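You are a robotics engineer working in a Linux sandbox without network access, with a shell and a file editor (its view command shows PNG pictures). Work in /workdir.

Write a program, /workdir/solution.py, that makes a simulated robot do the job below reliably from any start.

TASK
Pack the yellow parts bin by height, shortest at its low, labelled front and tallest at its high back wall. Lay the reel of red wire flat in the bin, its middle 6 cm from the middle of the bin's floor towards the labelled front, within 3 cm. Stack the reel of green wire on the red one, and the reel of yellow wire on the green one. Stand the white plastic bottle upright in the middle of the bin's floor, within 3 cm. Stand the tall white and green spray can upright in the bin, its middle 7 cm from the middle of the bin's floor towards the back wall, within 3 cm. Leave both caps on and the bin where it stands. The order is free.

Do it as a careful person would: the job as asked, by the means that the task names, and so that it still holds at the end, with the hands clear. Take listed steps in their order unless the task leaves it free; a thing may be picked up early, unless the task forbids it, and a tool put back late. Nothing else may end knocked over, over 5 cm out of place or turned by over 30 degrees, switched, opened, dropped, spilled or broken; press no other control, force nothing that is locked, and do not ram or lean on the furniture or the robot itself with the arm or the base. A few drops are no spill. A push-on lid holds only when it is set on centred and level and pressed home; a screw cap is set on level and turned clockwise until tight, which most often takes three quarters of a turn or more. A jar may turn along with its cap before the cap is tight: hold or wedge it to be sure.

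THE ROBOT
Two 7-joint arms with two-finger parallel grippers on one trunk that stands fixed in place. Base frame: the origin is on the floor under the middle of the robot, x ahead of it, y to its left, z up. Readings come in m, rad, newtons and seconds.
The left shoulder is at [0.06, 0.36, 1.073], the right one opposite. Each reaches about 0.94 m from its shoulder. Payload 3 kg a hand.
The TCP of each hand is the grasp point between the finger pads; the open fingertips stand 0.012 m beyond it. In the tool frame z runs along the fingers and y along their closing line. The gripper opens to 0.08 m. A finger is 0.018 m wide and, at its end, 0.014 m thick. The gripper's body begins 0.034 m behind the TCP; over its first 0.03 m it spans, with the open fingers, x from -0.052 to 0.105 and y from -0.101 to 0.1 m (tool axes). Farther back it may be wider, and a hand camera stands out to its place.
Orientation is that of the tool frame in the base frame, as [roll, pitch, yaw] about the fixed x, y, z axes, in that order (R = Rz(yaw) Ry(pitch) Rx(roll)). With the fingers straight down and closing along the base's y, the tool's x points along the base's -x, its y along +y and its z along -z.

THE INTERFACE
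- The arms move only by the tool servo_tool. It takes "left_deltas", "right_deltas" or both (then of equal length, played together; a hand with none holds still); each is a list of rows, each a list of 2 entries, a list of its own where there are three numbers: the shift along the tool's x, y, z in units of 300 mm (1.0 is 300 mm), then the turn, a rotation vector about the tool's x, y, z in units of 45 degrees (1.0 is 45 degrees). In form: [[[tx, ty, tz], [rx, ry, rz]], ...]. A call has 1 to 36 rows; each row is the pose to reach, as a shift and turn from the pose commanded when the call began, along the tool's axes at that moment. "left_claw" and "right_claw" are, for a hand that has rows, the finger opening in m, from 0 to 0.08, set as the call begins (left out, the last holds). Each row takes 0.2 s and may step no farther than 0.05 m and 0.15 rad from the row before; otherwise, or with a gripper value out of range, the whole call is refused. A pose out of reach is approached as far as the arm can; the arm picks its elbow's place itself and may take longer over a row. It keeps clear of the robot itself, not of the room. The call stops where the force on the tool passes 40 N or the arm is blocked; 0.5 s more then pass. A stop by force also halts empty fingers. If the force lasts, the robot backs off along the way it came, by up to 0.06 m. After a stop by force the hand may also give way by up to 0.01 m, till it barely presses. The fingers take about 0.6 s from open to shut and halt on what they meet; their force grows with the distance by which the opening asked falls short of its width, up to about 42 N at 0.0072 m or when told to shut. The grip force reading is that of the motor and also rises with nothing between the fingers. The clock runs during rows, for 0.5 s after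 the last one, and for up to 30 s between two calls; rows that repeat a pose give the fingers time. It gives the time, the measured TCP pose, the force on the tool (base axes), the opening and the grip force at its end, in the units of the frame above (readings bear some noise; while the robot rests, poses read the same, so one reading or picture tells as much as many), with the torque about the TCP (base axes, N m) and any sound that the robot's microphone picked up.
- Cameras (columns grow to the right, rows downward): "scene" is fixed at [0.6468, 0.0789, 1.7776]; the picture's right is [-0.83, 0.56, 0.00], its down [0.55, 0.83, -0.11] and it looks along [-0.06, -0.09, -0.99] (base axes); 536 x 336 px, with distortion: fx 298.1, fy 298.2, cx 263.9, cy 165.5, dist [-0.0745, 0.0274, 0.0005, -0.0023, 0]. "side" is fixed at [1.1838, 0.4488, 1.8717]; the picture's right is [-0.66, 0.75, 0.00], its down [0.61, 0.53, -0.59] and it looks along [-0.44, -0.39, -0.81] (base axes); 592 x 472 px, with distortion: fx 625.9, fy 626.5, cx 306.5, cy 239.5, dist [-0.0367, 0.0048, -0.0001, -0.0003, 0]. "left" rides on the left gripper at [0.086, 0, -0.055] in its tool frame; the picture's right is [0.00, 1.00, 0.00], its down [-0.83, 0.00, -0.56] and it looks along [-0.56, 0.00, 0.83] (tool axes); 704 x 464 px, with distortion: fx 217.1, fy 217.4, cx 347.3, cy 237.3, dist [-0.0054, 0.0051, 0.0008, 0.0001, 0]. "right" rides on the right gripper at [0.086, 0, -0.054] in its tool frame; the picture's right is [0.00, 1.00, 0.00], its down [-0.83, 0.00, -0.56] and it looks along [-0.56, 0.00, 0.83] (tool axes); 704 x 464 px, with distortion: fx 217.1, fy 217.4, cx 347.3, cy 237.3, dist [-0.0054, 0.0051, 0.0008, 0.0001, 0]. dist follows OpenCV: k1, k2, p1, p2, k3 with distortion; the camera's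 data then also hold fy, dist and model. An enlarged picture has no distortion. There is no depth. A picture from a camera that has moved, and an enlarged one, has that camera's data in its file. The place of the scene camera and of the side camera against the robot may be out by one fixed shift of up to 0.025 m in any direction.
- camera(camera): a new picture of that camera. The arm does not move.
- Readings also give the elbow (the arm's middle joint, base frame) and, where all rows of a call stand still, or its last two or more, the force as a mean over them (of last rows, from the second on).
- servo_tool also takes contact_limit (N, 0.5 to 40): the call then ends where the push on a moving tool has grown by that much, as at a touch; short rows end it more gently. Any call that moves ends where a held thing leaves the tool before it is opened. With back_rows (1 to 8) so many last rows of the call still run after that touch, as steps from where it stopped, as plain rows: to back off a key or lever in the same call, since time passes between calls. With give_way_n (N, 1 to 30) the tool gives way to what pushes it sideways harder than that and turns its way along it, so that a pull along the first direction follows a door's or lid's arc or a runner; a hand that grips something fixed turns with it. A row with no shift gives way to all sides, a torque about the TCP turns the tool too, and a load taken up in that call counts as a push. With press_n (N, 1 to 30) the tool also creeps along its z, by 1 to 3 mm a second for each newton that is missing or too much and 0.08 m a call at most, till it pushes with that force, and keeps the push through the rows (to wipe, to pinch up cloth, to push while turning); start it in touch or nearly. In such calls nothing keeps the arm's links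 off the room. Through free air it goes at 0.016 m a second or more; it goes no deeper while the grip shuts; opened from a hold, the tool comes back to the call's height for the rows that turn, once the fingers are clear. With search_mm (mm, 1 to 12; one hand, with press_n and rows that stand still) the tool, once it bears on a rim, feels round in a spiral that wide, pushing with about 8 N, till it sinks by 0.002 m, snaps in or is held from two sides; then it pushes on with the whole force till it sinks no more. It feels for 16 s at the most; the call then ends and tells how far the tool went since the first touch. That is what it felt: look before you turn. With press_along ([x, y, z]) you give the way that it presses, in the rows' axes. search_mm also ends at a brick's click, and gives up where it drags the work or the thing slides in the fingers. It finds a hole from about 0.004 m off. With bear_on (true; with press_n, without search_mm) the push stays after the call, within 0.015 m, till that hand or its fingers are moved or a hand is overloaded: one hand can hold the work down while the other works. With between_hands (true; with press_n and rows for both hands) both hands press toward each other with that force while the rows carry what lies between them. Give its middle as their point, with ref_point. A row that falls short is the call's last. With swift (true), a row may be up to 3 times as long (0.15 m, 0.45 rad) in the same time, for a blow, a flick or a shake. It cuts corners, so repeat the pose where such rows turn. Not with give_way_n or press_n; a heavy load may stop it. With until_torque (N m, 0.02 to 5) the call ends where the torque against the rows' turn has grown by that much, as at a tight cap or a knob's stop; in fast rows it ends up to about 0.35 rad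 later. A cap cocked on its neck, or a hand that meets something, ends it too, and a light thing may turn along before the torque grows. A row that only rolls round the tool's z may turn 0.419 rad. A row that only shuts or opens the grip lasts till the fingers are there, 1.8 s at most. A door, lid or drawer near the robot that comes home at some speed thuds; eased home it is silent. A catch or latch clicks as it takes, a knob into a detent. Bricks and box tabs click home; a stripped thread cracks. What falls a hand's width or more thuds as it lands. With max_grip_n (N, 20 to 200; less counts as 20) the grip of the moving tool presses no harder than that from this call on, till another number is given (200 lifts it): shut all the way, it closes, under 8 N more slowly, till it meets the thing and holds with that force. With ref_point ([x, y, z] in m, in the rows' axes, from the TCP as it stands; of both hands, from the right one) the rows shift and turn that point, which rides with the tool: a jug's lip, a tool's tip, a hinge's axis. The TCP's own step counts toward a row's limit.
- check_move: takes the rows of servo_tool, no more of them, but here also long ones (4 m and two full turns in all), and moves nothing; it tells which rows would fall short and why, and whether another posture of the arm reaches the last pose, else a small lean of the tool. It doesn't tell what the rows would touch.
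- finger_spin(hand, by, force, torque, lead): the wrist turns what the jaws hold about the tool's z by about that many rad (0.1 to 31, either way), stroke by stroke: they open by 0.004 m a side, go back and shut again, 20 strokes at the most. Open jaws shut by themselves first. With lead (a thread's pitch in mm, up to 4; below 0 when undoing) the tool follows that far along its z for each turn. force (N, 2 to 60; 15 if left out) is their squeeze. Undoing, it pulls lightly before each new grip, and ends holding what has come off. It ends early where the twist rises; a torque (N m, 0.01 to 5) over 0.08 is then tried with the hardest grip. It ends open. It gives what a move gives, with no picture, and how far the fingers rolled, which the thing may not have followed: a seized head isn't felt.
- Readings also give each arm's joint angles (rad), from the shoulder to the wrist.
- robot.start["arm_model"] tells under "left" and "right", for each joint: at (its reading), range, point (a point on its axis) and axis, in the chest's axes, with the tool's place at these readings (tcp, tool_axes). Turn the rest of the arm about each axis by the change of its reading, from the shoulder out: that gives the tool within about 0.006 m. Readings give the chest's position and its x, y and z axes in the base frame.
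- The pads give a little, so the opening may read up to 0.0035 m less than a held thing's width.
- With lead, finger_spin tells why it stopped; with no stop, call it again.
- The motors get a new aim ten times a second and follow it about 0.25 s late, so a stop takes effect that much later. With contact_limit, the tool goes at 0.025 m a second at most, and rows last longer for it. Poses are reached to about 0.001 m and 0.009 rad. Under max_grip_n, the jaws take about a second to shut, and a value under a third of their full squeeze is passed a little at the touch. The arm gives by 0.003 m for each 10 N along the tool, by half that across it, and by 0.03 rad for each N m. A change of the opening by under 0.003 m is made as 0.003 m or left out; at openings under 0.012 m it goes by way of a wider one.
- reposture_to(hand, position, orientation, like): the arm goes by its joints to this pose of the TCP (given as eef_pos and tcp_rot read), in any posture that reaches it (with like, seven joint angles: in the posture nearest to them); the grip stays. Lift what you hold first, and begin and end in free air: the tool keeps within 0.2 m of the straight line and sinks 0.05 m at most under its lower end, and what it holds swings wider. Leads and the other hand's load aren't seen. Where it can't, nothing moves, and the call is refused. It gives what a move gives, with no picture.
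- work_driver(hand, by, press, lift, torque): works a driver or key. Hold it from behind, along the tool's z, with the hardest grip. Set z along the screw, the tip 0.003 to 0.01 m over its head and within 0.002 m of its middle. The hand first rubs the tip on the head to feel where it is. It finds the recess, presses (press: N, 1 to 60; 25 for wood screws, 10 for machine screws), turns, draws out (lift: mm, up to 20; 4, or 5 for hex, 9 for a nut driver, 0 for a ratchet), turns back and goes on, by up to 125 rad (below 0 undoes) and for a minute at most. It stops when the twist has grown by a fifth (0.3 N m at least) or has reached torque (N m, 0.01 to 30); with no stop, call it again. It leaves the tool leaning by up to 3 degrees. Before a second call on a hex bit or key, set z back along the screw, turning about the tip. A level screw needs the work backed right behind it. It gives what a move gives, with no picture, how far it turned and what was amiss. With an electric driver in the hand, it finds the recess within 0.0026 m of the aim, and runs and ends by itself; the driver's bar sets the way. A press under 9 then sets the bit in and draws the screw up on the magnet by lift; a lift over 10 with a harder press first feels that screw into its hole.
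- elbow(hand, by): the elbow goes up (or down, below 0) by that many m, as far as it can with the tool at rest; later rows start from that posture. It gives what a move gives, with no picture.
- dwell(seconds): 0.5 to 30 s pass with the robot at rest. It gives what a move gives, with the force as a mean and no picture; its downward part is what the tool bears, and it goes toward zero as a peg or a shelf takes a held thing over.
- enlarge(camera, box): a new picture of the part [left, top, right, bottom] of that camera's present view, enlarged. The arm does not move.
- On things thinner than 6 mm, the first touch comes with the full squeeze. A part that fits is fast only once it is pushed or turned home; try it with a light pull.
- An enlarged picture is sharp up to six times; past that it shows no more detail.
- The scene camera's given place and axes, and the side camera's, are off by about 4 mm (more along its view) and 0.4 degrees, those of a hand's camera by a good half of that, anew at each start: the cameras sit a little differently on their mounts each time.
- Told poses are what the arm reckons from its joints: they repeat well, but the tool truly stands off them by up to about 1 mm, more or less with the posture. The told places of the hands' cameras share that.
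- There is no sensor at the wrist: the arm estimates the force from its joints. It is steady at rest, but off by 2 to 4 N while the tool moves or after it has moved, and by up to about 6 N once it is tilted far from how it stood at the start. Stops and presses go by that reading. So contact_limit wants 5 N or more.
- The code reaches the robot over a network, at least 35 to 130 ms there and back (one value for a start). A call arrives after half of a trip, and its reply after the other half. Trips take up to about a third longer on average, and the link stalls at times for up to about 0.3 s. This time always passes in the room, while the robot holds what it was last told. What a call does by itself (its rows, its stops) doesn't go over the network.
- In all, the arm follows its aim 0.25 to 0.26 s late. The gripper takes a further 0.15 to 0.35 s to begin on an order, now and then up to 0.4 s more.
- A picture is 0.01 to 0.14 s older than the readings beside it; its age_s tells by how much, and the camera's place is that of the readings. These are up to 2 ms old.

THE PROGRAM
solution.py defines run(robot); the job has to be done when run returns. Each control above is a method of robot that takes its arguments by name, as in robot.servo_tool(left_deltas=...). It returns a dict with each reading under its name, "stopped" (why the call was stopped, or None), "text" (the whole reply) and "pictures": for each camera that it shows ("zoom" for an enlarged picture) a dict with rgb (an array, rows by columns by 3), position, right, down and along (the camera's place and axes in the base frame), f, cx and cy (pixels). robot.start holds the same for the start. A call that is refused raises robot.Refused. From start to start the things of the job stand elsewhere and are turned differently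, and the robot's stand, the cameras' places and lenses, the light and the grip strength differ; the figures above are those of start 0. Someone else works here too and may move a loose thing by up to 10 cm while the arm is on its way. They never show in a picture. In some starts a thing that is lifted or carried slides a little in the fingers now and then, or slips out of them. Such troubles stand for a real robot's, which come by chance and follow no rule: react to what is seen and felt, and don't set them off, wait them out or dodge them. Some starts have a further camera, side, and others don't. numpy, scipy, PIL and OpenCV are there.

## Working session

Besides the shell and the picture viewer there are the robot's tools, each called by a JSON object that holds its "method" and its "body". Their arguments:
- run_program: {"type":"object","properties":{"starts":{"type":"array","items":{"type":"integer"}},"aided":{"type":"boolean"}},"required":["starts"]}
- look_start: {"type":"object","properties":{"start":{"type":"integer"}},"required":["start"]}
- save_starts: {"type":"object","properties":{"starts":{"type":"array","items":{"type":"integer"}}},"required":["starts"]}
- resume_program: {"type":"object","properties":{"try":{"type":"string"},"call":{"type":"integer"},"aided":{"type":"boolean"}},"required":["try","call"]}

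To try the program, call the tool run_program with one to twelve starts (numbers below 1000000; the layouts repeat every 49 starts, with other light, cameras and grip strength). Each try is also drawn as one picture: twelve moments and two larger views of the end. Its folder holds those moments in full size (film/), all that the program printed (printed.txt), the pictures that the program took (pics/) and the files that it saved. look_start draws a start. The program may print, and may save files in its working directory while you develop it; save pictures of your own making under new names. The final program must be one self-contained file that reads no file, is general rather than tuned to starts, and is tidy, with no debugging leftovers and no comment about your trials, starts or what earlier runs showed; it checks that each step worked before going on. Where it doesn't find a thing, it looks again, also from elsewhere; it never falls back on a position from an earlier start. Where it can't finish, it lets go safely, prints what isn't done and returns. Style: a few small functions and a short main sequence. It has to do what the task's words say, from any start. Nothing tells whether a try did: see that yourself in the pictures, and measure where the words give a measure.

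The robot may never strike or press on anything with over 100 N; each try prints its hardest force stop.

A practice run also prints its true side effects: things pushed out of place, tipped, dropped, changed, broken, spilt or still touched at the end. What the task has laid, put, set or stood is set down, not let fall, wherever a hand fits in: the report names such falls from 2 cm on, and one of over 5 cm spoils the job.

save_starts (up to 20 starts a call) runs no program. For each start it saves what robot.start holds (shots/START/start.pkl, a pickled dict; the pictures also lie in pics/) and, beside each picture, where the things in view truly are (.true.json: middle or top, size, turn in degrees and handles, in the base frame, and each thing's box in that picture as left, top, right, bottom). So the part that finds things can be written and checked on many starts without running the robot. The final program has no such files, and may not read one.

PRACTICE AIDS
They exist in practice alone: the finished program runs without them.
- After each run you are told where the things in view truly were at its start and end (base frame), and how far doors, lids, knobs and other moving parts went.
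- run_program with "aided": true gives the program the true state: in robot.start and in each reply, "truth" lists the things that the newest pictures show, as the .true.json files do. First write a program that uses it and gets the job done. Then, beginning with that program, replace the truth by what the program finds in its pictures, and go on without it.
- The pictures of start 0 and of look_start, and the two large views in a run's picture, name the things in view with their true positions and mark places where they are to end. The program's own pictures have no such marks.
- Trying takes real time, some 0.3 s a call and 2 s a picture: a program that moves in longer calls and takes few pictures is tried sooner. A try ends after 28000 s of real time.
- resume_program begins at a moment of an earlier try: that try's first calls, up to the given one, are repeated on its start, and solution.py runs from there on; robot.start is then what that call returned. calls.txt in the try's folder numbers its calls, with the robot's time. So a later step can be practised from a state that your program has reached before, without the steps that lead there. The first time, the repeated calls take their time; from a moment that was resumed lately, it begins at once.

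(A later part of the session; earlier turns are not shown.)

{"method": "run_program", "body": {"starts": [0,1,4,5,7,8,9,10,11,12,13,14], "aided": true}}

```text
start 0: the program crashed; ended at 138 s after 111 calls; force stops 0; side effects: activator/cap is still touched; picture: runs/006_start0/film.png
truly, at the start (base frame, m): red wire reel middle [0.657, -0.211, 0.772], turned -4.0 degrees; parts bin top [0.71, 0.1, 0.764], turned -90.0 degrees; green wire reel middle [0.652, -0.123, 0.772], turned 44.0 degrees; yellow wire reel middle [0.673, 0.321, 0.772], turned -167.0 degrees; alcohol bottle middle [0.715, -0.049, 0.818], turned -176.0 degrees; activator can middle [0.68, -0.398, 0.837], turned 15.0 degrees; can cap middle [0.68, -0.398, 0.92], turned 15.0 degrees; lid middle [0.715, -0.049, 0.87], turned -176.0 degrees; parts bin middle [0.71, 0.1, 0.822], turned -90.0 degrees; radio aerial middle [0.873, 0.223, 0.859], turned to 0.6 degrees (shut -45.0, open 3.0); motor lead middle [0.897, 0.286, 0.863], turned to -0.0 degrees (shut 0.0, open 60.0); cab door middle [0.891, 0.392, 0.862], turned to 0.0 degrees (shut 0.0, open 65.0); battery socket middle [0.921, 0.257, 0.869], turned to 0.0 degrees (shut -25.0, open 0.0); rear wheel middle [0.881, 0.268, 0.796], turned to 0.0 degrees (shut 0.0, open 360.0); video loom middle [0.937, 0.299, 0.898], turned to -0.0 degrees (shut -25.0, open 25.0); video lead middle [0.949, 0.311, 0.935], turned to 0.0 degrees (shut -50.0, open 50.0)
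truly, at the end (base frame, m): red wire reel middle [0.659, 0.115, 0.776], turned -3.0 degrees; parts bin top [0.71, 0.1, 0.764], turned -90.0 degrees; green wire reel middle [0.659, 0.115, 0.8], turned 60.0 degrees; yellow wire reel middle [0.659, 0.115, 0.824], turned -167.0 degrees; alcohol bottle middle [0.716, 0.104, 0.822], turned -84.0 degrees; activator can middle [0.74, -0.101, 0.997], turned 16.0 degrees; can cap middle [0.739, -0.1, 1.079], turned 16.0 degrees; lid middle [0.716, 0.104, 0.874], turned -84.0 degrees; parts bin middle [0.71, 0.1, 0.822], turned -90.0 degrees; printed bumper middle [0.911, -0.116, 0.778], turned -10.0 degrees; fresh paper towel middle [0.9, -0.27, 0.76], its own corners [[0.852, -0.205, 0.76], [0.839, -0.324, 0.76], [0.948, -0.335, 0.76], [0.961, -0.216, 0.76]], 100% lying open; cordless screwdriver middle [0.942, 0.092, 0.784], turned 70.0 degrees; driver trigger middle [0.946, 0.085, 0.784], slid to -0.0 (shut 0.0, open 0.006); radio aerial middle [0.873, 0.223, 0.859], turned to 0.6 degrees (shut -45.0, open 3.0); direction switch middle [1.008, 0.047, 0.784], slid to 0.0 (shut 0.0, open 0.008); soldering pen rest middle [1.005, -0.278, 0.775], turned -90.0 degrees
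truly, parts that move: radio aerial turns from -45 (shut) to 3 (open) degrees: 0.6 at the start, 0.6 to 0.6 on the way, 0.6 at the end; motor lead turns from 0 (shut) to 60 (open) degrees: -0 at the start, -0 to -0 on the way, -0 at the end; cab door turns from 0 (shut) to 65 (open) degrees: 0 at the start, 0 to 0 on the way, 0 at the end; battery socket turns from -25 (shut) to 0 (open) degrees: 0 at the start, 0 to 0 on the way, 0 at the end; rear wheel turns from 0 (shut) to 360 (open) degrees: 0 at the start, 0 to 0 on the way, 0 at the end; video loom turns from -25 (shut) to 25 (open) degrees: -0 at the start, -0 to -0 on the way, -0 at the end; video lead turns from -50 (shut) to 50 (open) degrees: 0 at the start, 0 to 0 on the way, 0 at the end; cooling fan turns from 0 (shut) to 360 (open) degrees: 0 at the start, 0 to 0 on the way, 0 at the end
as much as was asked; the 
  done   t=68 rel [  -1    1 -220] tilt 0 z 0.2595 gap 0.061  
yellow reel left [0.673 0.321 0.789 4.712 0.   ] [0.659 0.115 0.841 4.712 0.   ] 0.037 0.016
  shut   t=82 rel [  0   1 -16] tilt 0 z 0.0279 gap 0.0518  
  lifted t=85 rel [  0   0 -16] tilt 0 z 0.26 gap 0.0518  
  over   t=87 rel [  0   1 -19] tilt 0 z 0.2599 gap 0.0516  
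  down   t=92 rel [  0   0 -19] tilt 0 z 0.0825 gap 0.0516 stopped in row 10 (left hand): the force on the tool changed by as much as was asked; the  
  done   t=95 rel [   0    0 -196] tilt 0 z 0.2603 gap 0.0605  
bottle left [ 0.715 -0.049  0.871  5.061  0.   ] [0.719 0.1   0.875 0.349 0.   ] 0.0319 0.024
  shut   t=103 rel [  0   0 -51] tilt 0 z 0.1104 gap 0.0295  
  lifted t=105 rel [ -1   0 -50] tilt 0 z 0.2793 gap 0.0293  
  over   t=108 rel [ -2   0 -51] tilt 0 z 0.2817 gap 0.0293  
  down   t=114 rel [ -1  -1 -51] tilt 0 z 0.1146 gap 0.0293 stopped in row 11 (left hand): the force on the tool changed by as much as was asked; the  
  done   t=117 rel [  -1    5 -216] tilt 0 z 0.2797 gap 0.0384  
can right [ 0.68  -0.398  0.928  3.84   0.524] [0.783 0.1   0.932 3.84  0.524] 0.1726 0.0332
  shut   t=131 rel [  0   1 -75] tilt 0 z 0.1665 gap 0.0516  
  lifted t=133 rel [  0   0 -74] tilt 0 z 0.3301 gap 0.0516  
  over   t=136 rel [  0   1 -73] tilt 1 z 0.3293 gap 0.0516  
Traceback (most recent call last):
  File "solution.py", line 313, in run
    if not s.transfer(name): break
           ~~~~~~~~~~^^^^^^
  File "solution.py", line 300, in transfer
    arm.move(at_height(put, put[2] - 0.006), 0.003, contact_limit=6); s.look(arm.hand, 'down', name); s.say('down', arm, name)
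    ~~~~~~~~^^^^^^^^^^^^^^^^^^^^^^^^^^^^^^^^^^^^^^^^^^^^^^^^^^^^^^^^
  File "solution.py", line 185, in move
    if not self.servo(self.rows(part), **options):
           ~~~~~~~~~~^^^^^^^^^^^^^^^^^^^^^^^^^^^^
  File "solution.py", line 178, in servo
    self.readings.update(self.robot.servo_tool(**options))
                         ~~~~~~~~~~~~~~~~~~~~~^^^^^^^^^^^
Refused: row 1 steps farther than a row can; nothing moved

start 1: the program ran to its end; ended at 161 s after 118 calls; force stops 0; side effects: none; picture: runs/006_start1/film.png
truly, at the start (base frame, m): red wire reel middle [0.713, -0.256, 0.772], turned 44.0 degrees; parts bin top [0.76, 0.05, 0.764], turned -90.0 degrees; green wire reel middle [0.717, -0.141, 0.772], turned -9.0 degrees; yellow wire reel middle [0.712, 0.202, 0.772], turned -117.0 degrees; alcohol bottle middle [0.809, -0.113, 0.818], turned -101.0 degrees; activator can middle [0.705, -0.387, 0.837], turned 170.0 degrees; can cap middle [0.705, -0.387, 0.92], turned 170.0 degrees; parts bin middle [0.76, 0.05, 0.822], turned -90.0 degrees; lid middle [0.809, -0.113, 0.87], turned -101.0 degrees; radio aerial middle [0.923, 0.173, 0.859], turned to 0.6 degrees (shut -45.0, open 3.0); motor lead middle [0.947, 0.235, 0.863], turned to -0.0 degrees (shut 0.0, open 60.0); battery socket middle [0.971, 0.207, 0.869], turned to 0.0 degrees (shut -25.0, open 0.0); video lead middle [0.999, 0.261, 0.935], turned to 0.0 degrees (shut -50.0, open 50.0); video loom middle [0.987, 0.249, 0.898], turned to -0.0 degrees (shut -25.0, open 25.0); cooling fan middle [1.0, 0.297, 0.946], turned to 0.0 degrees (shut 0.0, open 360.0); rear wheel middle [0.932, 0.218, 0.796], turned to 0.0 degrees (shut 0.0, open 360.0)
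truly, at the end (base frame, m): red wire reel middle [0.709, 0.065, 0.776], turned -66.0 degrees; parts bin top [0.76, 0.05, 0.764], turned -90.0 degrees; green wire reel middle [0.708, 0.065, 0.8], turned 26.0 degrees; yellow wire reel middle [0.708, 0.064, 0.824], turned -116.0 degrees; alcohol bottle middle [0.769, 0.05, 0.822], turned -91.0 degrees; activator can middle [0.833, 0.049, 0.841], turned 180.0 degrees
truly, parts that move: radio aerial turns from -45 (shut) to 3 (open) degrees: 0.6 at the start, 0.6 to 0.6 on the way, 0.6 at the end; motor lead turns from 0 (shut) to 60 (open) degrees: -0 at the start, -0 to -0 on the way, -0 at the end; battery socket turns from -25 (shut) to 0 (open) degrees: 0 at the start, 0 to 0 on the way, 0 at the end; video lead turns from -50 (shut) to 50 (open) degrees: 0 at the start, 0 to 0 on the way, 0 at the end; video loom turns from -25 (shut) to 25 (open) degrees: -0 at the start, -0 to -0 on the way, -0 at the end; cooling fan turns from 0 (shut) to 360 (open) degrees: 0 at the start, 0 to 0 on the way, 0 at the end; rear wheel turns from 0 (shut) to 360 (open) degrees: 0 at the start, 0 to 0 on the way, 0 at the end; driver trigger slides from 0 (shut) to 6 (open) mm: -0 at the start, -0 to -0 on the way, -0 at the end
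ngles: [0.358, 0.534, -0.082, 1.791, 0.553, 0.67, 1.794]
right_elbow: [0.2789, -0.285, 1.303]
right joints allow a turn about the tool's z of: [0.349, -6.283]
chest position: [-0.0001, 0.0, 1.073]
chest axes: [[1.0, 0.0, 0.0], [0.0, 1.0, 0.0], [0.0, 0.0, 1.0]]
stopped in row 5 (right hand): the held thing left the tool; the commanded pose is now the measured one
  lost   t=47 rel [   6    5 -143] tilt 0 z 0.1547 gap 0.0 stopped in row 5 (right hand): the held thing left the tool; the commanded pose is now the 
green reel right [ 0.72  -0.148  0.789  4.363  0.262] [0.709 0.065 0.817 4.887 0.262] 0.0186 0.0091
  shut   t=58 rel [  0   1 -16] tilt 0 z 0.0285 gap 0.052  
  lifted t=60 rel [ -1  -1 -17] tilt 0 z 0.2598 gap 0.052  
  over   t=63 rel [  0   0 -18] tilt 1 z 0.2615 gap 0.052  
  down   t=68 rel [  0   0 -17] tilt 0 z 0.0568 gap 0.052 stopped in row 11 (right hand): the force on the tool changed by as much as was asked; the 
  done   t=72 rel [   0   -2 -220] tilt 0 z 0.2602 gap 0.0612  
yellow reel left [0.712 0.202 0.789 4.712 0.   ] [0.708 0.065 0.841 4.712 0.   ] 0.025 0.015
  shut   t=88 rel [  0   0 -17] tilt 0 z 0.0291 gap 0.052  
  lifted t=90 rel [  0   1 -17] tilt 0 z 0.2591 gap 0.052  
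  over   t=91 rel [  0   0 -22] tilt 0 z 0.2612 gap 0.0516  
  down   t=96 rel [  1  -1 -22] tilt 0 z 0.0856 gap 0.0516 stopped in row 10 (left hand): the force on the tool changed by as much as was asked; the  
  done   t=100 rel [   2    0 -196] tilt 0 z 0.2595 gap 0.0608  
bottle right [ 0.809 -0.113  0.871  0.524 -0.175] [ 0.769  0.05   0.875  0.698 -0.175] 0.0207 0.0205
  shut   t=114 rel [  0   0 -52] tilt 0 z 0.1113 gap 0.0298  
  lifted t=116 rel [  0   0 -52] tilt 0 z 0.2792 gap 0.0298  
  over   t=117 rel [  0   0 -52] tilt 0 z 0.2809 gap 0.0298  
  down   t=123 rel [  0   0 -52] tilt 0 z 0.1151 gap 0.0298 stopped in row 11 (right hand): the force on the tool changed by as much as was asked; the 
  done   t=126 rel [   0    0 -216] tilt 0 z 0.2799 gap 0.0388  
can right [ 0.705 -0.387  0.928  3.142  0.733] [0.833 0.05  0.932 3.316 0.733] 0.1726 0.0412
  shut   t=138 rel [ -1   0 -75] tilt 0 z 0.1672 gap 0.0516  
  lifted t=140 rel [  0   0 -75] tilt 0 z 0.3295 gap 0.0516  
  over   t=145 rel [  0   1 -75] tilt 1 z 0.3297 gap 0.0516  
  down   t=150 rel [  0   0 -74] tilt 0 z 0.1714 gap 0.0516 stopped in row 11 (right hand): the force on the tool changed by as much as was asked; the 
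  done   t=154 rel [  -1    1 -234] tilt 0 z 0.3298 gap 0.0606

start 4: the program ran to its end; ended at 159 s after 108 calls; force stops 0; side effects: activator tipped; picture: runs/006_start4/film.png
truly, at the start (base frame, m): red wire reel middle [0.631, -0.288, 0.772], turned 158.0 degrees; parts bin top [0.701, 0.013, 0.764], turned -85.0 degrees; green wire reel middle [0.634, -0.198, 0.772], turned -57.0 degrees; yellow wire reel middle [0.661, 0.225, 0.772], turned -45.0 degrees; alcohol bottle middle [0.729, -0.366, 0.818], turned -134.0 degrees; activator can middle [0.733, -0.135, 0.837], turned -173.0 degrees; lid middle [0.729, -0.366, 0.87], turned -134.0 degrees; parts bin middle [0.701, 0.013, 0.822], turned -85.0 degrees; radio aerial middle [0.873, 0.173, 0.859], turned to 0.6 degrees (shut -45.0, open 3.0); can cap middle [0.733, -0.135, 0.92], turned -173.0 degrees; motor lead middle [0.897, 0.235, 0.863], turned to -0.0 degrees (shut 0.0, open 60.0); battery socket middle [0.921, 0.207, 0.869], turned to 0.0 degrees (shut -25.0, open 0.0); video loom middle [0.937, 0.249, 0.898], turned to -0.0 degrees (shut -25.0, open 25.0); video lead middle [0.949, 0.261, 0.935], turned to 0.0 degrees (shut -50.0, open 50.0); rear wheel middle [0.882, 0.218, 0.796], turned to 0.0 degrees (shut 0.0, open 360.0); cooling fan middle [0.95, 0.297, 0.946], turned to 0.0 degrees (shut 0.0, open 360.0)
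truly, at the end (base frame, m): red wire reel middle [0.653, -0.006, 0.776], turned 170.0 degrees; parts bin top [0.701, 0.015, 0.764], turned -85.0 degrees; green wire reel middle [0.653, -0.006, 0.8], turned -131.0 degrees; yellow wire reel middle [0.653, -0.006, 0.824], turned -39.0 degrees; alcohol bottle middle [0.71, 0.014, 0.822], turned -89.0 degrees; activator can middle [0.83, -0.133, 0.786], turned -64.0 degrees
truly, parts that move: radio aerial turns from -45 (shut) to 3 (open) degrees: 0.6 at the start, 0.6 to 0.6 on the way, 0.6 at the end; motor lead turns from 0 (shut) to 60 (open) degrees: -0 at the start, -0 to -0 on the way, -0 at the end; battery socket turns from -25 (shut) to 0 (open) degrees: 0 at the start, 0 to 0 on the way, 0 at the end; video loom turns from -25 (shut) to 25 (open) degrees: -0 at the start, -0 to -0 on the way, -0 at the end; video lead turns from -50 (shut) to 50 (open) degrees: 0 at the start, 0 to 0 on the way, 0 at the end; rear wheel turns from 0 (shut) to 360 (open) degrees: 0 at the start, 0 to 0 on the way, 0 at the end; cooling fan turns from 0 (shut) to 360 (open) degrees: 0 at the start, 0 to 0 on the way, 0 at the end; cab door turns from 0 (shut) to 65 (open) degrees: 0 at the start, 0 to 0 on the way, 0 at the end
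ay([ 0.005, -0.044,  0.   ,  0.035,  0.   ]))]
green reel right [ 0.646 -0.289  0.789  1.571  0.262] [ 0.652 -0.007  0.817  1.484  0.262] 0.0281 0.0096
  shut   t=66 rel [  0   0 -17] tilt 0 z 0.0295 gap 0.0528  
  lifted t=68 rel [  -1  -37 -229] tilt 0 z 0.2412 gap 0.0217 stopped in row 8 (right hand): the held thing left the tool; the commanded pose is now the 
SLIP ght_joint angles: [0.068, 0.229, 0.126, 1.953, -0.328, 1.04, -1.201]
right_elbow: [0.21, -0.339, 1.362]
right joints allow a turn about the tool's z of: [3.316, -2.443]
chest position: [0.0002, -0.0, 1.073]
chest axes: [[1.0, 0.0, -0.0002], [0.0, 1.0, 0.0001], [0.0002, -0.0001, 1.0]]
heard: thud
stopped in row 8 (right hand): the held thing left the tool; the commanded pose is now the measured one
  lost   t=68 rel [  -1  -37 -229] tilt 0 z 0.2412 gap 0.0217 stopped in row 8 (right hand): the held thing left the tool; the commanded pose is now the 
green reel right [ 0.683 -0.29   0.789  2.967  0.367] [ 0.652 -0.007  0.817  1.658  0.367] 0.0161 0.0073
  shut   t=81 rel [  0   0 -17] tilt 0 z 0.0289 gap 0.0525  
  lifted t=84 rel [  0   0 -16] tilt 0 z 0.2593 gap 0.0525  
  over   t=87 rel [ -1   0 -16] tilt 0 z 0.2601 gap 0.0525  
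  down   t=92 rel [  0   0 -17] tilt 0 z 0.0568 gap 0.0525 stopped in row 11 (right hand): the force on the tool changed by as much as was asked; the 
  done   t=96 rel [   0   -1 -220] tilt 0 z 0.2596 gap 0.0612  
yellow reel left [0.661 0.225 0.789 1.571 0.175] [ 0.652 -0.007  0.841  1.658  0.175] 0.0356 0.0159
  shut   t=112 rel [ -1   0 -16] tilt 0 z 0.0285 gap 0.0522  
  lifted t=114 rel [  0   0 -16] tilt 1 z 0.26 gap 0.0522  
  over   t=117 rel [ -1   0 -16] tilt 0 z 0.2601 gap 0.0522  
  down   t=123 rel [ -1   1 -17] tilt 0 z 0.0805 gap 0.0522 stopped in row 11 (left hand): the force on the tool changed by as much as was asked; the  
  done   t=127 rel [   0    0 -196] tilt 0 z 0.2598 gap 0.0612  
bottle right [ 0.729 -0.366  0.871  0.     0.   ] [0.71  0.014 0.875 0.785 0.   ] 0.1015 0.024
  shut   t=141 rel [  0   0 -52] tilt 0 z 0.111 gap 0.0297  
  lifted t=142 rel [  0   0 -51] tilt 0 z 0.2797 gap 0.0297  
  over   t=146 rel [  0   0 -52] tilt 0 z 0.28 gap 0.0297  
  down   t=151 rel [  0  -1 -52] tilt 0 z 0.1151 gap 0.0297 stopped in row 11 (right hand): the force on the tool changed by as much as was asked; the 
  done   t=155 rel [   1    0 -216] tilt 0 z 0.2798 gap 0.0388  
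TOPPLED can [ 0.83       -0.133       0.801       0.45378561  1.57079633]

start 5: the program ran to its end; ended at 84 s after 63 calls; force stops 0; side effects: none; picture: runs/006_start5/film.png
truly, at the start (base frame, m): red wire reel middle [0.616, -0.235, 0.772], turned 95.0 degrees; parts bin top [0.66, 0.1, 0.764], turned -90.0 degrees; green wire reel middle [0.64, -0.125, 0.772], turned 67.0 degrees; yellow wire reel middle [0.604, 0.325, 0.772], turned 37.0 degrees; alcohol bottle middle [0.736, -0.032, 0.818], turned -102.0 degrees; activator can middle [0.693, -0.259, 0.837], turned -170.0 degrees; can cap middle [0.693, -0.259, 0.92], turned -170.0 degrees; parts bin middle [0.66, 0.1, 0.822], turned -90.0 degrees; radio aerial middle [0.823, 0.223, 0.859], turned to 0.6 degrees (shut -45.0, open 3.0); lid middle [0.736, -0.032, 0.87], turned -102.0 degrees; motor lead middle [0.847, 0.286, 0.863], turned to -0.0 degrees (shut 0.0, open 60.0); battery socket middle [0.871, 0.257, 0.869], turned to 0.0 degrees (shut -25.0, open 0.0); video lead middle [0.899, 0.311, 0.935], turned to 0.0 degrees (shut -50.0, open 50.0); video loom middle [0.887, 0.299, 0.898], turned to -0.0 degrees (shut -25.0, open 25.0); rear wheel middle [0.831, 0.268, 0.796], turned to 0.0 degrees (shut 0.0, open 360.0); cooling fan middle [0.9, 0.347, 0.946], turned to 0.0 degrees (shut 0.0, open 360.0)
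truly, at the end (base frame, m): red wire reel middle [0.608, 0.086, 0.776], turned 75.0 degrees; parts bin top [0.66, 0.1, 0.764], turned -90.0 degrees; green wire reel middle [0.607, 0.087, 0.8], turned 72.0 degrees; yellow wire reel middle [0.609, 0.222, 0.772], turned 18.0 degrees; alcohol bottle middle [0.736, -0.032, 0.818], turned -102.0 degrees; activator can middle [0.693, -0.259, 0.837], turned -170.0 degrees; can cap middle [0.693, -0.259, 0.92], turned -170.0 degrees
truly, parts that move: radio aerial turns from -45 (shut) to 3 (open) degrees: 0.6 at the start, 0.6 to 0.6 on the way, 0.6 at the end; motor lead turns from 0 (shut) to 60 (open) degrees: -0 at the start, -0 to -0 on the way, -0 at the end; battery socket turns from -25 (shut) to 0 (open) degrees: 0 at the start, 0 to 0 on the way, 0 at the end; video lead turns from -50 (shut) to 50 (open) degrees: 0 at the start, 0 to 0 on the way, 0 at the end; video loom turns from -25 (shut) to 25 (open) degrees: -0 at the start, -0 to -0 on the way, -0 at the end; rear wheel turns from 0 (shut) to 360 (open) degrees: 0 at the start, 0 to 0 on the way, 0 at the end; cooling fan turns from 0 (shut) to 360 (open) degrees: 0 at the start, 0 to 0 on the way, 0 at the end; video aerial turns from -50 (shut) to 50 (open) degrees: 0 at the start, 0 to 0 on the way, 0 at the end
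red reel right [ 0.616 -0.235  0.789  1.92   0.367] [0.609 0.086 0.807 1.571 0.367] 0.012 0.0035
  shut   t=21 rel [  0   0 -17] tilt 0 z 0.0288 gap 0.0529  
  lifted t=24 rel [  1  -1 -17] tilt 0 z 0.2606 gap 0.0529  
  over   t=27 rel [  1   1 -17] tilt 0 z 0.2599 gap 0.0529  
  down   t=32 rel [  0   0 -16] tilt 0 z 0.0415 gap 0.0529  
  done   t=36 rel [   0    2 -244] tilt 0 z 0.2604 gap 0.0619  
green reel right [ 0.64  -0.125  0.789  1.396  0.262] [0.608 0.086 0.817 1.396 0.262] 0.0288 0.0081
  shut   t=45 rel [  1   0 -17] tilt 0 z 0.0289 gap 0.0529  
  lifted t=48 rel [  1   1 -16] tilt 0 z 0.2605 gap 0.0529  
  over   t=50 rel [  0   1 -17] tilt 1 z 0.2589 gap 0.0529  
  down   t=55 rel [  1   1 -18] tilt 0 z 0.0576 gap 0.0522 stopped in row 10 (right hand): the force on the tool changed by as much as was asked; the 
  done   t=59 rel [   1    1 -219] tilt 0 z 0.2594 gap 0.0612  
yellow reel left [0.604 0.325 0.789 1.396 0.175] [0.607 0.087 0.841 1.396 0.175] 0.0356 0.0136
  shut   t=73 rel [ -1   0 -17] tilt 0 z 0.0289 gap 0.0527  
  lifted t=76 rel [ -1   1 -16] tilt 0 z 0.2592 gap 0.0527  
  over   t=77 rel [  26    2 -248] tilt 0 z 0.2604 gap 0.0237 stopped in row 5 (left hand): the held thing left the tool; the commanded pose is now the  
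SLIP les: [-0.098, -0.597, -0.124, 2.512, -0.077, 1.229, -0.168]
right_elbow: [-0.0499, -0.3591, 1.3799]
left joints allow a turn about the tool's z of: [5.236, -0.524]
chest position: [0.0002, 0.0, 1.073]
chest axes: [[1.0, 0.0001, -0.0002], [-0.0001, 1.0, -0.0001], [0.0002, 0.0001, 1.0]]
heard: thud
stopped in row 5 (left hand): the held thing left the tool; the commanded pose is now the measured one
  lost   t=77 rel [  26    2 -248] tilt 0 z 0.2604 gap 0.0237 stopped in row 5 (left hand): the held thing left the tool; the commanded pose is now the  
NOPLAN yellow reel {'red reel': array([0.608     , 0.086     , 0.776     , 2.87979327, 0.        ]), 'green reel': array([0.607     , 0.087     , 0.8       , 2.82743339, 0.        ]), 'yellow reel': array([0.609     , 0.222     , 0.772     , 1.88495559, 0.        ]), 'bottle': array([ 0.736     , -0.032     ,  0.8195    , -0.20943951,  0.        ]), 'can': array([ 0.693    , -0.259    ,  0.852    , -1.3962634,  0.       ]), 'bin': array([0.66, 0.1 , 0.76, 0.  , 0.  ])}

start 7: the program ran to its end; ended at 163 s after 108 calls; force stops 0; side effects: none; picture: runs/006_start7/film.png
truly, at the start (base frame, m): red wire reel middle [0.664, -0.253, 0.772], turned -107.0 degrees; parts bin top [0.71, 0.1, 0.764], turned -90.0 degrees; green wire reel middle [0.654, -0.119, 0.772], turned -165.0 degrees; yellow wire reel middle [0.67, 0.244, 0.772], turned 26.0 degrees; alcohol bottle middle [0.757, -0.125, 0.818], turned -60.0 degrees; activator can middle [0.752, -0.294, 0.837], turned 7.0 degrees; parts bin middle [0.71, 0.1, 0.822], turned -90.0 degrees; can cap middle [0.752, -0.294, 0.92], turned 7.0 degrees; radio aerial middle [0.873, 0.223, 0.859], turned to 0.6 degrees (shut -45.0, open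 3.0); lid middle [0.757, -0.125, 0.87], turned -60.0 degrees; motor lead middle [0.897, 0.285, 0.863], turned to -0.0 degrees (shut 0.0, open 60.0); battery socket middle [0.921, 0.257, 0.869], turned to 0.0 degrees (shut -25.0, open 0.0); rear wheel middle [0.882, 0.268, 0.796], turned to 0.0 degrees (shut 0.0, open 360.0); video loom middle [0.937, 0.299, 0.898], turned to -0.0 degrees (shut -25.0, open 25.0); video lead middle [0.949, 0.311, 0.935], turned to 0.0 degrees (shut -50.0, open 50.0); cab door middle [0.891, 0.392, 0.862], turned to 0.0 degrees (shut 0.0, open 65.0)
truly, at the end (base frame, m): red wire reel middle [0.658, 0.114, 0.776], turned 64.0 degrees; parts bin top [0.71, 0.1, 0.764], turned -90.0 degrees; green wire reel middle [0.657, 0.114, 0.8], turned 1.0 degrees; yellow wire reel middle [0.656, 0.114, 0.824], turned 27.0 degrees; alcohol bottle middle [0.718, 0.099, 0.822], turned -89.0 degrees; activator can middle [0.782, 0.099, 0.841], turned 17.0 degrees
truly, parts that move: radio aerial turns from -45 (shut) to 3 (open) degrees: 0.6 at the start, 0.6 to 0.6 on the way, 0.6 at the end; motor lead turns from 0 (shut) to 60 (open) degrees: -0 at the start, -0 to -0 on the way, -0 at the end; battery socket turns from -25 (shut) to 0 (open) degrees: 0 at the start, 0 to 0 on the way, 0 at the end; rear wheel turns from 0 (shut) to 360 (open) degrees: 0 at the start, 0 to 0 on the way, 0 at the end; video loom turns from -25 (shut) to 25 (open) degrees: -0 at the start, -0 to -0 on the way, -0 at the end; video lead turns from -50 (shut) to 50 (open) degrees: 0 at the start, 0 to 0 on the way, 0 at the end; cab door turns from 0 (shut) to 65 (open) degrees: 0 at the start, 0 to 0 on the way, 0 at the end; cooling fan turns from 0 (shut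) to 360 (open) degrees: 0 at the start, 0 to 0 on the way, 0 at the end
red reel right [ 0.664 -0.253  0.789  1.745  0.367] [ 0.659  0.114  0.807 -1.571  0.367] 0.0237 0.0035
  shut   t=23 rel [  0   0 -17] tilt 0 z 0.0293 gap 0.0521  
  lifted t=25 rel [  0   1 -17] tilt 0 z 0.2589 gap 0.0521  
  over   t=32 rel [ -1  -1 -21] tilt 3 z 0.2609 gap 0.0518  
  down   t=37 rel [ -1  -1 -21] tilt 4 z 0.0423 gap 0.0518  
  done   t=42 rel [   1    0 -244] tilt 0 z 0.2597 gap 0.0607  
green reel right [ 0.654 -0.119  0.789  2.269  0.262] [0.658 0.114 0.817 5.061 0.262] 0.0266 0.0067
  shut   t=56 rel [  0   1 -17] tilt 0 z 0.0294 gap 0.053  
  lifted t=58 rel [  0   0 -17] tilt 1 z 0.2591 gap 0.053  
  over   t=65 rel [  0   1 -18] tilt 0 z 0.2605 gap 0.0526  
  down   t=71 rel [ -1  -1 -18] tilt 0 z 0.0585 gap 0.0526 stopped in row 11 (right hand): the force on the tool changed by as much as was asked; the 
  done   t=74 rel [  -1    0 -220] tilt 0 z 0.2596 gap 0.0614  
yellow reel left [0.67  0.244 0.789 4.712 0.   ] [0.657 0.114 0.841 4.712 0.   ] 0.017 0.0141
  shut   t=89 rel [  0  -1 -17] tilt 0 z 0.0293 gap 0.053  
  lifted t=91 rel [ -1   0 -17] tilt 1 z 0.2597 gap 0.053  
  over   t=93 rel [  0  -1 -17] tilt 1 z 0.2604 gap 0.053  
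  down   t=98 rel [  0  -1 -17] tilt 0 z 0.0812 gap 0.053 stopped in row 11 (left hand): the force on the tool changed by as much as was asked; the  
  done   t=102 rel [   0   -2 -196] tilt 0 z 0.2599 gap 0.0619  
bottle right [ 0.757 -0.125  0.871  1.047 -0.175] [ 0.719  0.1    0.875  0.524 -0.175] 0.0391 0.0205
  shut   t=116 rel [  0   0 -50] tilt 0 z 0.1099 gap 0.0302  
  lifted t=118 rel [ -1   0 -51] tilt 1 z 0.2803 gap 0.0302  
  over   t=120 rel [  0   0 -51] tilt 0 z 0.2815 gap 0.0302  
  down   t=125 rel [ -1   0 -51] tilt 1 z 0.114 gap 0.0302 stopped in row 11 (right hand): the force on the tool changed by as much as was asked; the 
  done   t=128 rel [   0    0 -217] tilt 0 z 0.28 gap 0.0391  
can right [ 0.752 -0.294  0.928  3.316  0.524] [0.783 0.1   0.932 3.491 0.524] 0.1726 0.0389
  shut   t=141 rel [  0   0 -75] tilt 0 z 0.1673 gap 0.0504  
  lifted t=143 rel [  1   0 -75] tilt 1 z 0.3297 gap 0.0504  
  over   t=147 rel [  0  -1 -75] tilt 1 z 0.3295 gap 0.0504  
  down   t=152 rel [  0   1 -75] tilt 1 z 0.1716 gap 0.0504 stopped in row 11 (right hand): the force on the tool changed by as much as was asked; the 
  done   t=155 rel [   1    0 -233] tilt 0 z 0.3289 gap 0.0593

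start 8: the program ran to its end; ended at 169 s after 131 calls; force stops 0; side effects: none; picture: runs/006_start8/film.png
truly, at the start (base frame, m): red wire reel middle [0.685, -0.241, 0.772], turned -133.0 degrees; parts bin top [0.76, 0.1, 0.764], turned -90.0 degrees; green wire reel middle [0.681, -0.098, 0.772], turned 111.0 degrees; yellow wire reel middle [0.721, 0.276, 0.772], turned 169.0 degrees; alcohol bottle middle [0.84, -0.145, 0.818], turned -164.0 degrees; activator can middle [0.838, -0.367, 0.837], turned -80.0 degrees; parts bin middle [0.76, 0.1, 0.822], turned -90.0 degrees; can cap middle [0.838, -0.367, 0.92], turned -80.0 degrees; lid middle [0.84, -0.145, 0.87], turned -164.0 degrees; radio aerial middle [0.923, 0.223, 0.859], turned to 0.6 degrees (shut -45.0, open 3.0)
truly, at the end (base frame, m): red wire reel middle [0.709, 0.115, 0.776], turned -154.0 degrees; parts bin top [0.76, 0.1, 0.764], turned -90.0 degrees; green wire reel middle [0.709, 0.114, 0.8], turned 101.0 degrees; yellow wire reel middle [0.708, 0.114, 0.824], turned 169.0 degrees; alcohol bottle middle [0.769, 0.1, 0.822], turned -94.0 degrees; activator can middle [0.834, 0.098, 0.841], turned -99.0 degrees
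truly, parts that move: radio aerial turns from -45 (shut) to 3 (open) degrees: 0.6 at the start, 0.6 to 0.6 on the way, 0.6 at the end; driver trigger slides from 0 (shut) to 6 (open) mm: -0 at the start, -0 to -0 on the way, -0 at the end; motor lead turns from 0 (shut) to 60 (open) degrees: -0 at the start, -0 to -0 on the way, -0 at the end; battery socket turns from -25 (shut) to 0 (open) degrees: 0 at the start, 0 to 0 on the way, 0 at the end; rear wheel turns from 0 (shut) to 360 (open) degrees: 0 at the start, 0 to 0 on the way, 0 at the end; video loom turns from -25 (shut) to 25 (open) degrees: -0 at the start, -0 to -0 on the way, -0 at the end; video lead turns from -50 (shut) to 50 (open) degrees: 0 at the start, 0 to 0 on the way, 0 at the end; tweezers arm turns from 0 (shut) to 8 (open) degrees: -0 at the start, -0 to -0 on the way, -0 at the end
0.2276 gap 0.0358 stopped in row 7 (right hand): the held thing left the tool; the commanded pose is now the 
red reel right [ 0.673 -0.25   0.789  4.712  0.367] [ 0.709  0.114  0.807 -1.571  0.367] 0.0346 0.0035
  shut   t=43 rel [  0   1 -17] tilt 0 z 0.029 gap 0.0528  
  lifted t=46 rel [  0   0 -17] tilt 1 z 0.2601 gap 0.0528  
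  over   t=49 rel [  0   0 -17] tilt 1 z 0.2619 gap 0.0528  
  down   t=54 rel [  0   0 -17] tilt 0 z 0.0419 gap 0.0528  
  done   t=59 rel [  -1    1 -242] tilt 0 z 0.258 gap 0.0619  
green reel right [ 0.681 -0.098  0.789  5.061  0.262] [0.709 0.115 0.817 4.887 0.262] 0.0318 0.0091
  shut   t=67 rel [  0   0 -17] tilt 0 z 0.029 gap 0.0518  
  lifted t=69 rel [  1   0 -17] tilt 1 z 0.2599 gap 0.0518  
  over   t=71 rel [  0   1 -17] tilt 0 z 0.2598 gap 0.0518  
  down   t=76 rel [  1   0 -17] tilt 0 z 0.0575 gap 0.0518 stopped in row 10 (right hand): the force on the tool changed by as much as was asked; the 
  done   t=80 rel [   0    0 -220] tilt 0 z 0.2598 gap 0.061  
yellow reel left [0.721 0.276 0.789 4.712 0.   ] [0.709 0.114 0.841 4.712 0.   ] 0.037 0.016
  shut   t=95 rel [  0   1 -17] tilt 0 z 0.029 gap 0.0521  
  lifted t=97 rel [  0   0 -17] tilt 1 z 0.2604 gap 0.0521  
  over   t=99 rel [  0   0 -17] tilt 0 z 0.2596 gap 0.0521  
  down   t=104 rel [  0   0 -17] tilt 0 z 0.0808 gap 0.0521 stopped in row 11 (left hand): the force on the tool changed by as much as was asked; the  
  done   t=108 rel [   0   -1 -196] tilt 0 z 0.2595 gap 0.061  
bottle right [ 0.84  -0.145  0.871  2.618  0.419] [0.769 0.1   0.875 3.84  0.419] 0.0648 0.0172
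  shut   t=124 rel [  0   0 -52] tilt 0 z 0.1118 gap 0.0298  
  lifted t=126 rel [  0   0 -53] tilt 0 z 0.2796 gap 0.0298  
  over   t=129 rel [  1   0 -53] tilt 0 z 0.2806 gap 0.0298  
  down   t=134 rel [  1   0 -53] tilt 0 z 0.1162 gap 0.0298 stopped in row 10 (right hand): the force on the tool changed by as much as was asked; the 
  done   t=137 rel [   0   -1 -217] tilt 0 z 0.2802 gap 0.0389  
can right [ 0.838 -0.367  0.928  4.014  0.733] [0.833 0.1   0.932 3.665 0.733] 0.1726 0.0343
  shut   t=148 rel [  0   2 -83] tilt 0 z 0.1753 gap 0.0521  
  lifted t=149 rel [  0   3 -82] tilt 1 z 0.3294 gap 0.0521  
  over   t=153 rel [  0   0 -83] tilt 1 z 0.3309 gap 0.0521  
  down   t=158 rel [ -1   1 -82] tilt 1 z 0.1794 gap 0.0521 stopped in row 9 (right hand): the force on the tool changed by as much as was asked; the  
  done   t=161 rel [   0    3 -233] tilt 0 z 0.3291 gap 0.061

start 9: the program ran to its end; ended at 48 s after 40 calls; force stops 0; side effects: wire reel red tipped; wire reel red doesn't lie flat; picture: runs/006_start9/film.png
truly, at the start (base frame, m): red wire reel middle [0.59, -0.25, 0.772], turned -90.0 degrees; parts bin top [0.661, 0.064, 0.764], turned -171.0 degrees; green wire reel middle [0.59, -0.13, 0.772], turned -90.0 degrees; yellow wire reel middle [0.639, 0.353, 0.772], turned 2.0 degrees; alcohol bottle middle [0.708, -0.182, 0.818], turned -72.0 degrees; activator can middle [0.566, -0.329, 0.837], turned -10.0 degrees; can cap middle [0.566, -0.329, 0.92], turned -10.0 degrees; radio aerial middle [0.823, 0.173, 0.859], turned to 0.6 degrees (shut -45.0, open 3.0); lid middle [0.708, -0.182, 0.87], turned -72.0 degrees; parts bin middle [0.661, 0.064, 0.822], turned -171.0 degrees; motor lead middle [0.847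, 0.235, 0.863], turned to -0.0 degrees (shut 0.0, open 60.0); battery socket middle [0.871, 0.207, 0.869], turned to 0.0 degrees (shut -25.0, open 0.0); video loom middle [0.887, 0.249, 0.898], turned to -0.0 degrees (shut -25.0, open 25.0); video lead middle [0.899, 0.261, 0.935], turned to 0.0 degrees (shut -50.0, open 50.0); cooling fan middle [0.9, 0.297, 0.946], turned to 0.0 degrees (shut 0.0, open 360.0); rear wheel middle [0.832, 0.218, 0.796], turned to 0.0 degrees (shut 0.0, open 360.0)
truly, at the end (base frame, m): red wire reel middle [0.631, 0.154, 0.791], turned 0.0 degrees; parts bin top [0.661, 0.064, 0.764], turned -171.0 degrees; green wire reel middle [0.59, -0.13, 0.772], turned -90.0 degrees; yellow wire reel middle [0.639, 0.353, 0.772], turned 2.0 degrees; alcohol bottle middle [0.708, -0.182, 0.818], turned -72.0 degrees; activator can middle [0.566, -0.329, 0.837], turned -10.0 degrees; can cap middle [0.566, -0.329, 0.92], turned -10.0 degrees
truly, parts that move: radio aerial turns from -45 (shut) to 3 (open) degrees: 0.6 at the start, 0.6 to 0.6 on the way, 0.6 at the end; motor lead turns from 0 (shut) to 60 (open) degrees: -0 at the start, -0 to -0 on the way, -0 at the end; battery socket turns from -25 (shut) to 0 (open) degrees: 0 at the start, 0 to 0 on the way, 0 at the end; video loom turns from -25 (shut) to 25 (open) degrees: -0 at the start, -0 to -0 on the way, -0 at the end; video lead turns from -50 (shut) to 50 (open) degrees: 0 at the start, 0 to 0 on the way, 0 at the end; cooling fan turns from 0 (shut) to 360 (open) degrees: 0 at the start, 0 to 0 on the way, 0 at the end; rear wheel turns from 0 (shut) to 360 (open) degrees: 0 at the start, 0 to 0 on the way, 0 at the end; cab door turns from 0 (shut) to 65 (open)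 degrees: 0 at the start, 0 to 0 on the way, 0 at the end
red reel right [ 0.59  -0.25   0.789  0.349  0.367] [ 0.667  0.117  0.807 -2.985  0.367] 0.0133 0.0035
  shut   t=18 rel [  0   0 -17] tilt 0 z 0.0291 gap 0.0526  
  lifted t=20 rel [   2  -14 -150] tilt 0 z 0.1619 gap 0.0 stopped in row 5 (right hand): the held thing left the tool; the commanded pose is now the 
SLIP .0
right_joint angles: [0.112, 0.365, 0.119, 1.932, -0.094, 1.21, -0.072]
right_elbow: [0.2471, -0.3292, 1.339]
right joints allow a turn about the tool's z of: [2.269, -4.189]
chest position: [-0.0001, 0.0002, 1.0731]
chest axes: [[1.0, 0.0, 0.0001], [0.0, 1.0, -0.0001], [-0.0001, 0.0001, 1.0]]
stopped in row 5 (right hand): the held thing left the tool; the commanded pose is now the measured one
  lost   t=20 rel [   2  -14 -150] tilt 0 z 0.1619 gap 0.0 stopped in row 5 (right hand): the held thing left the tool; the commanded pose is now the 
red reel right [ 0.596 -0.261  0.789  2.094  0.367] [ 0.667  0.117  0.807 -2.985  0.367] 0.006 0.0035
  shut   t=32 rel [  0   0 -17] tilt 0 z 0.0293 gap 0.0521  
  lifted t=34 rel [  0   0 -17] tilt 0 z 0.26 gap 0.0521  
  over   t=38 rel [   9  -36 -227] tilt 95 z 0.2589 gap 0.0258 stopped in row 13 (right hand): the held thing left the tool; the commanded pose is now th 
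SLIP les: [0.344, 0.641, 0.466, 1.436, -0.611, 0.874, -2.279]
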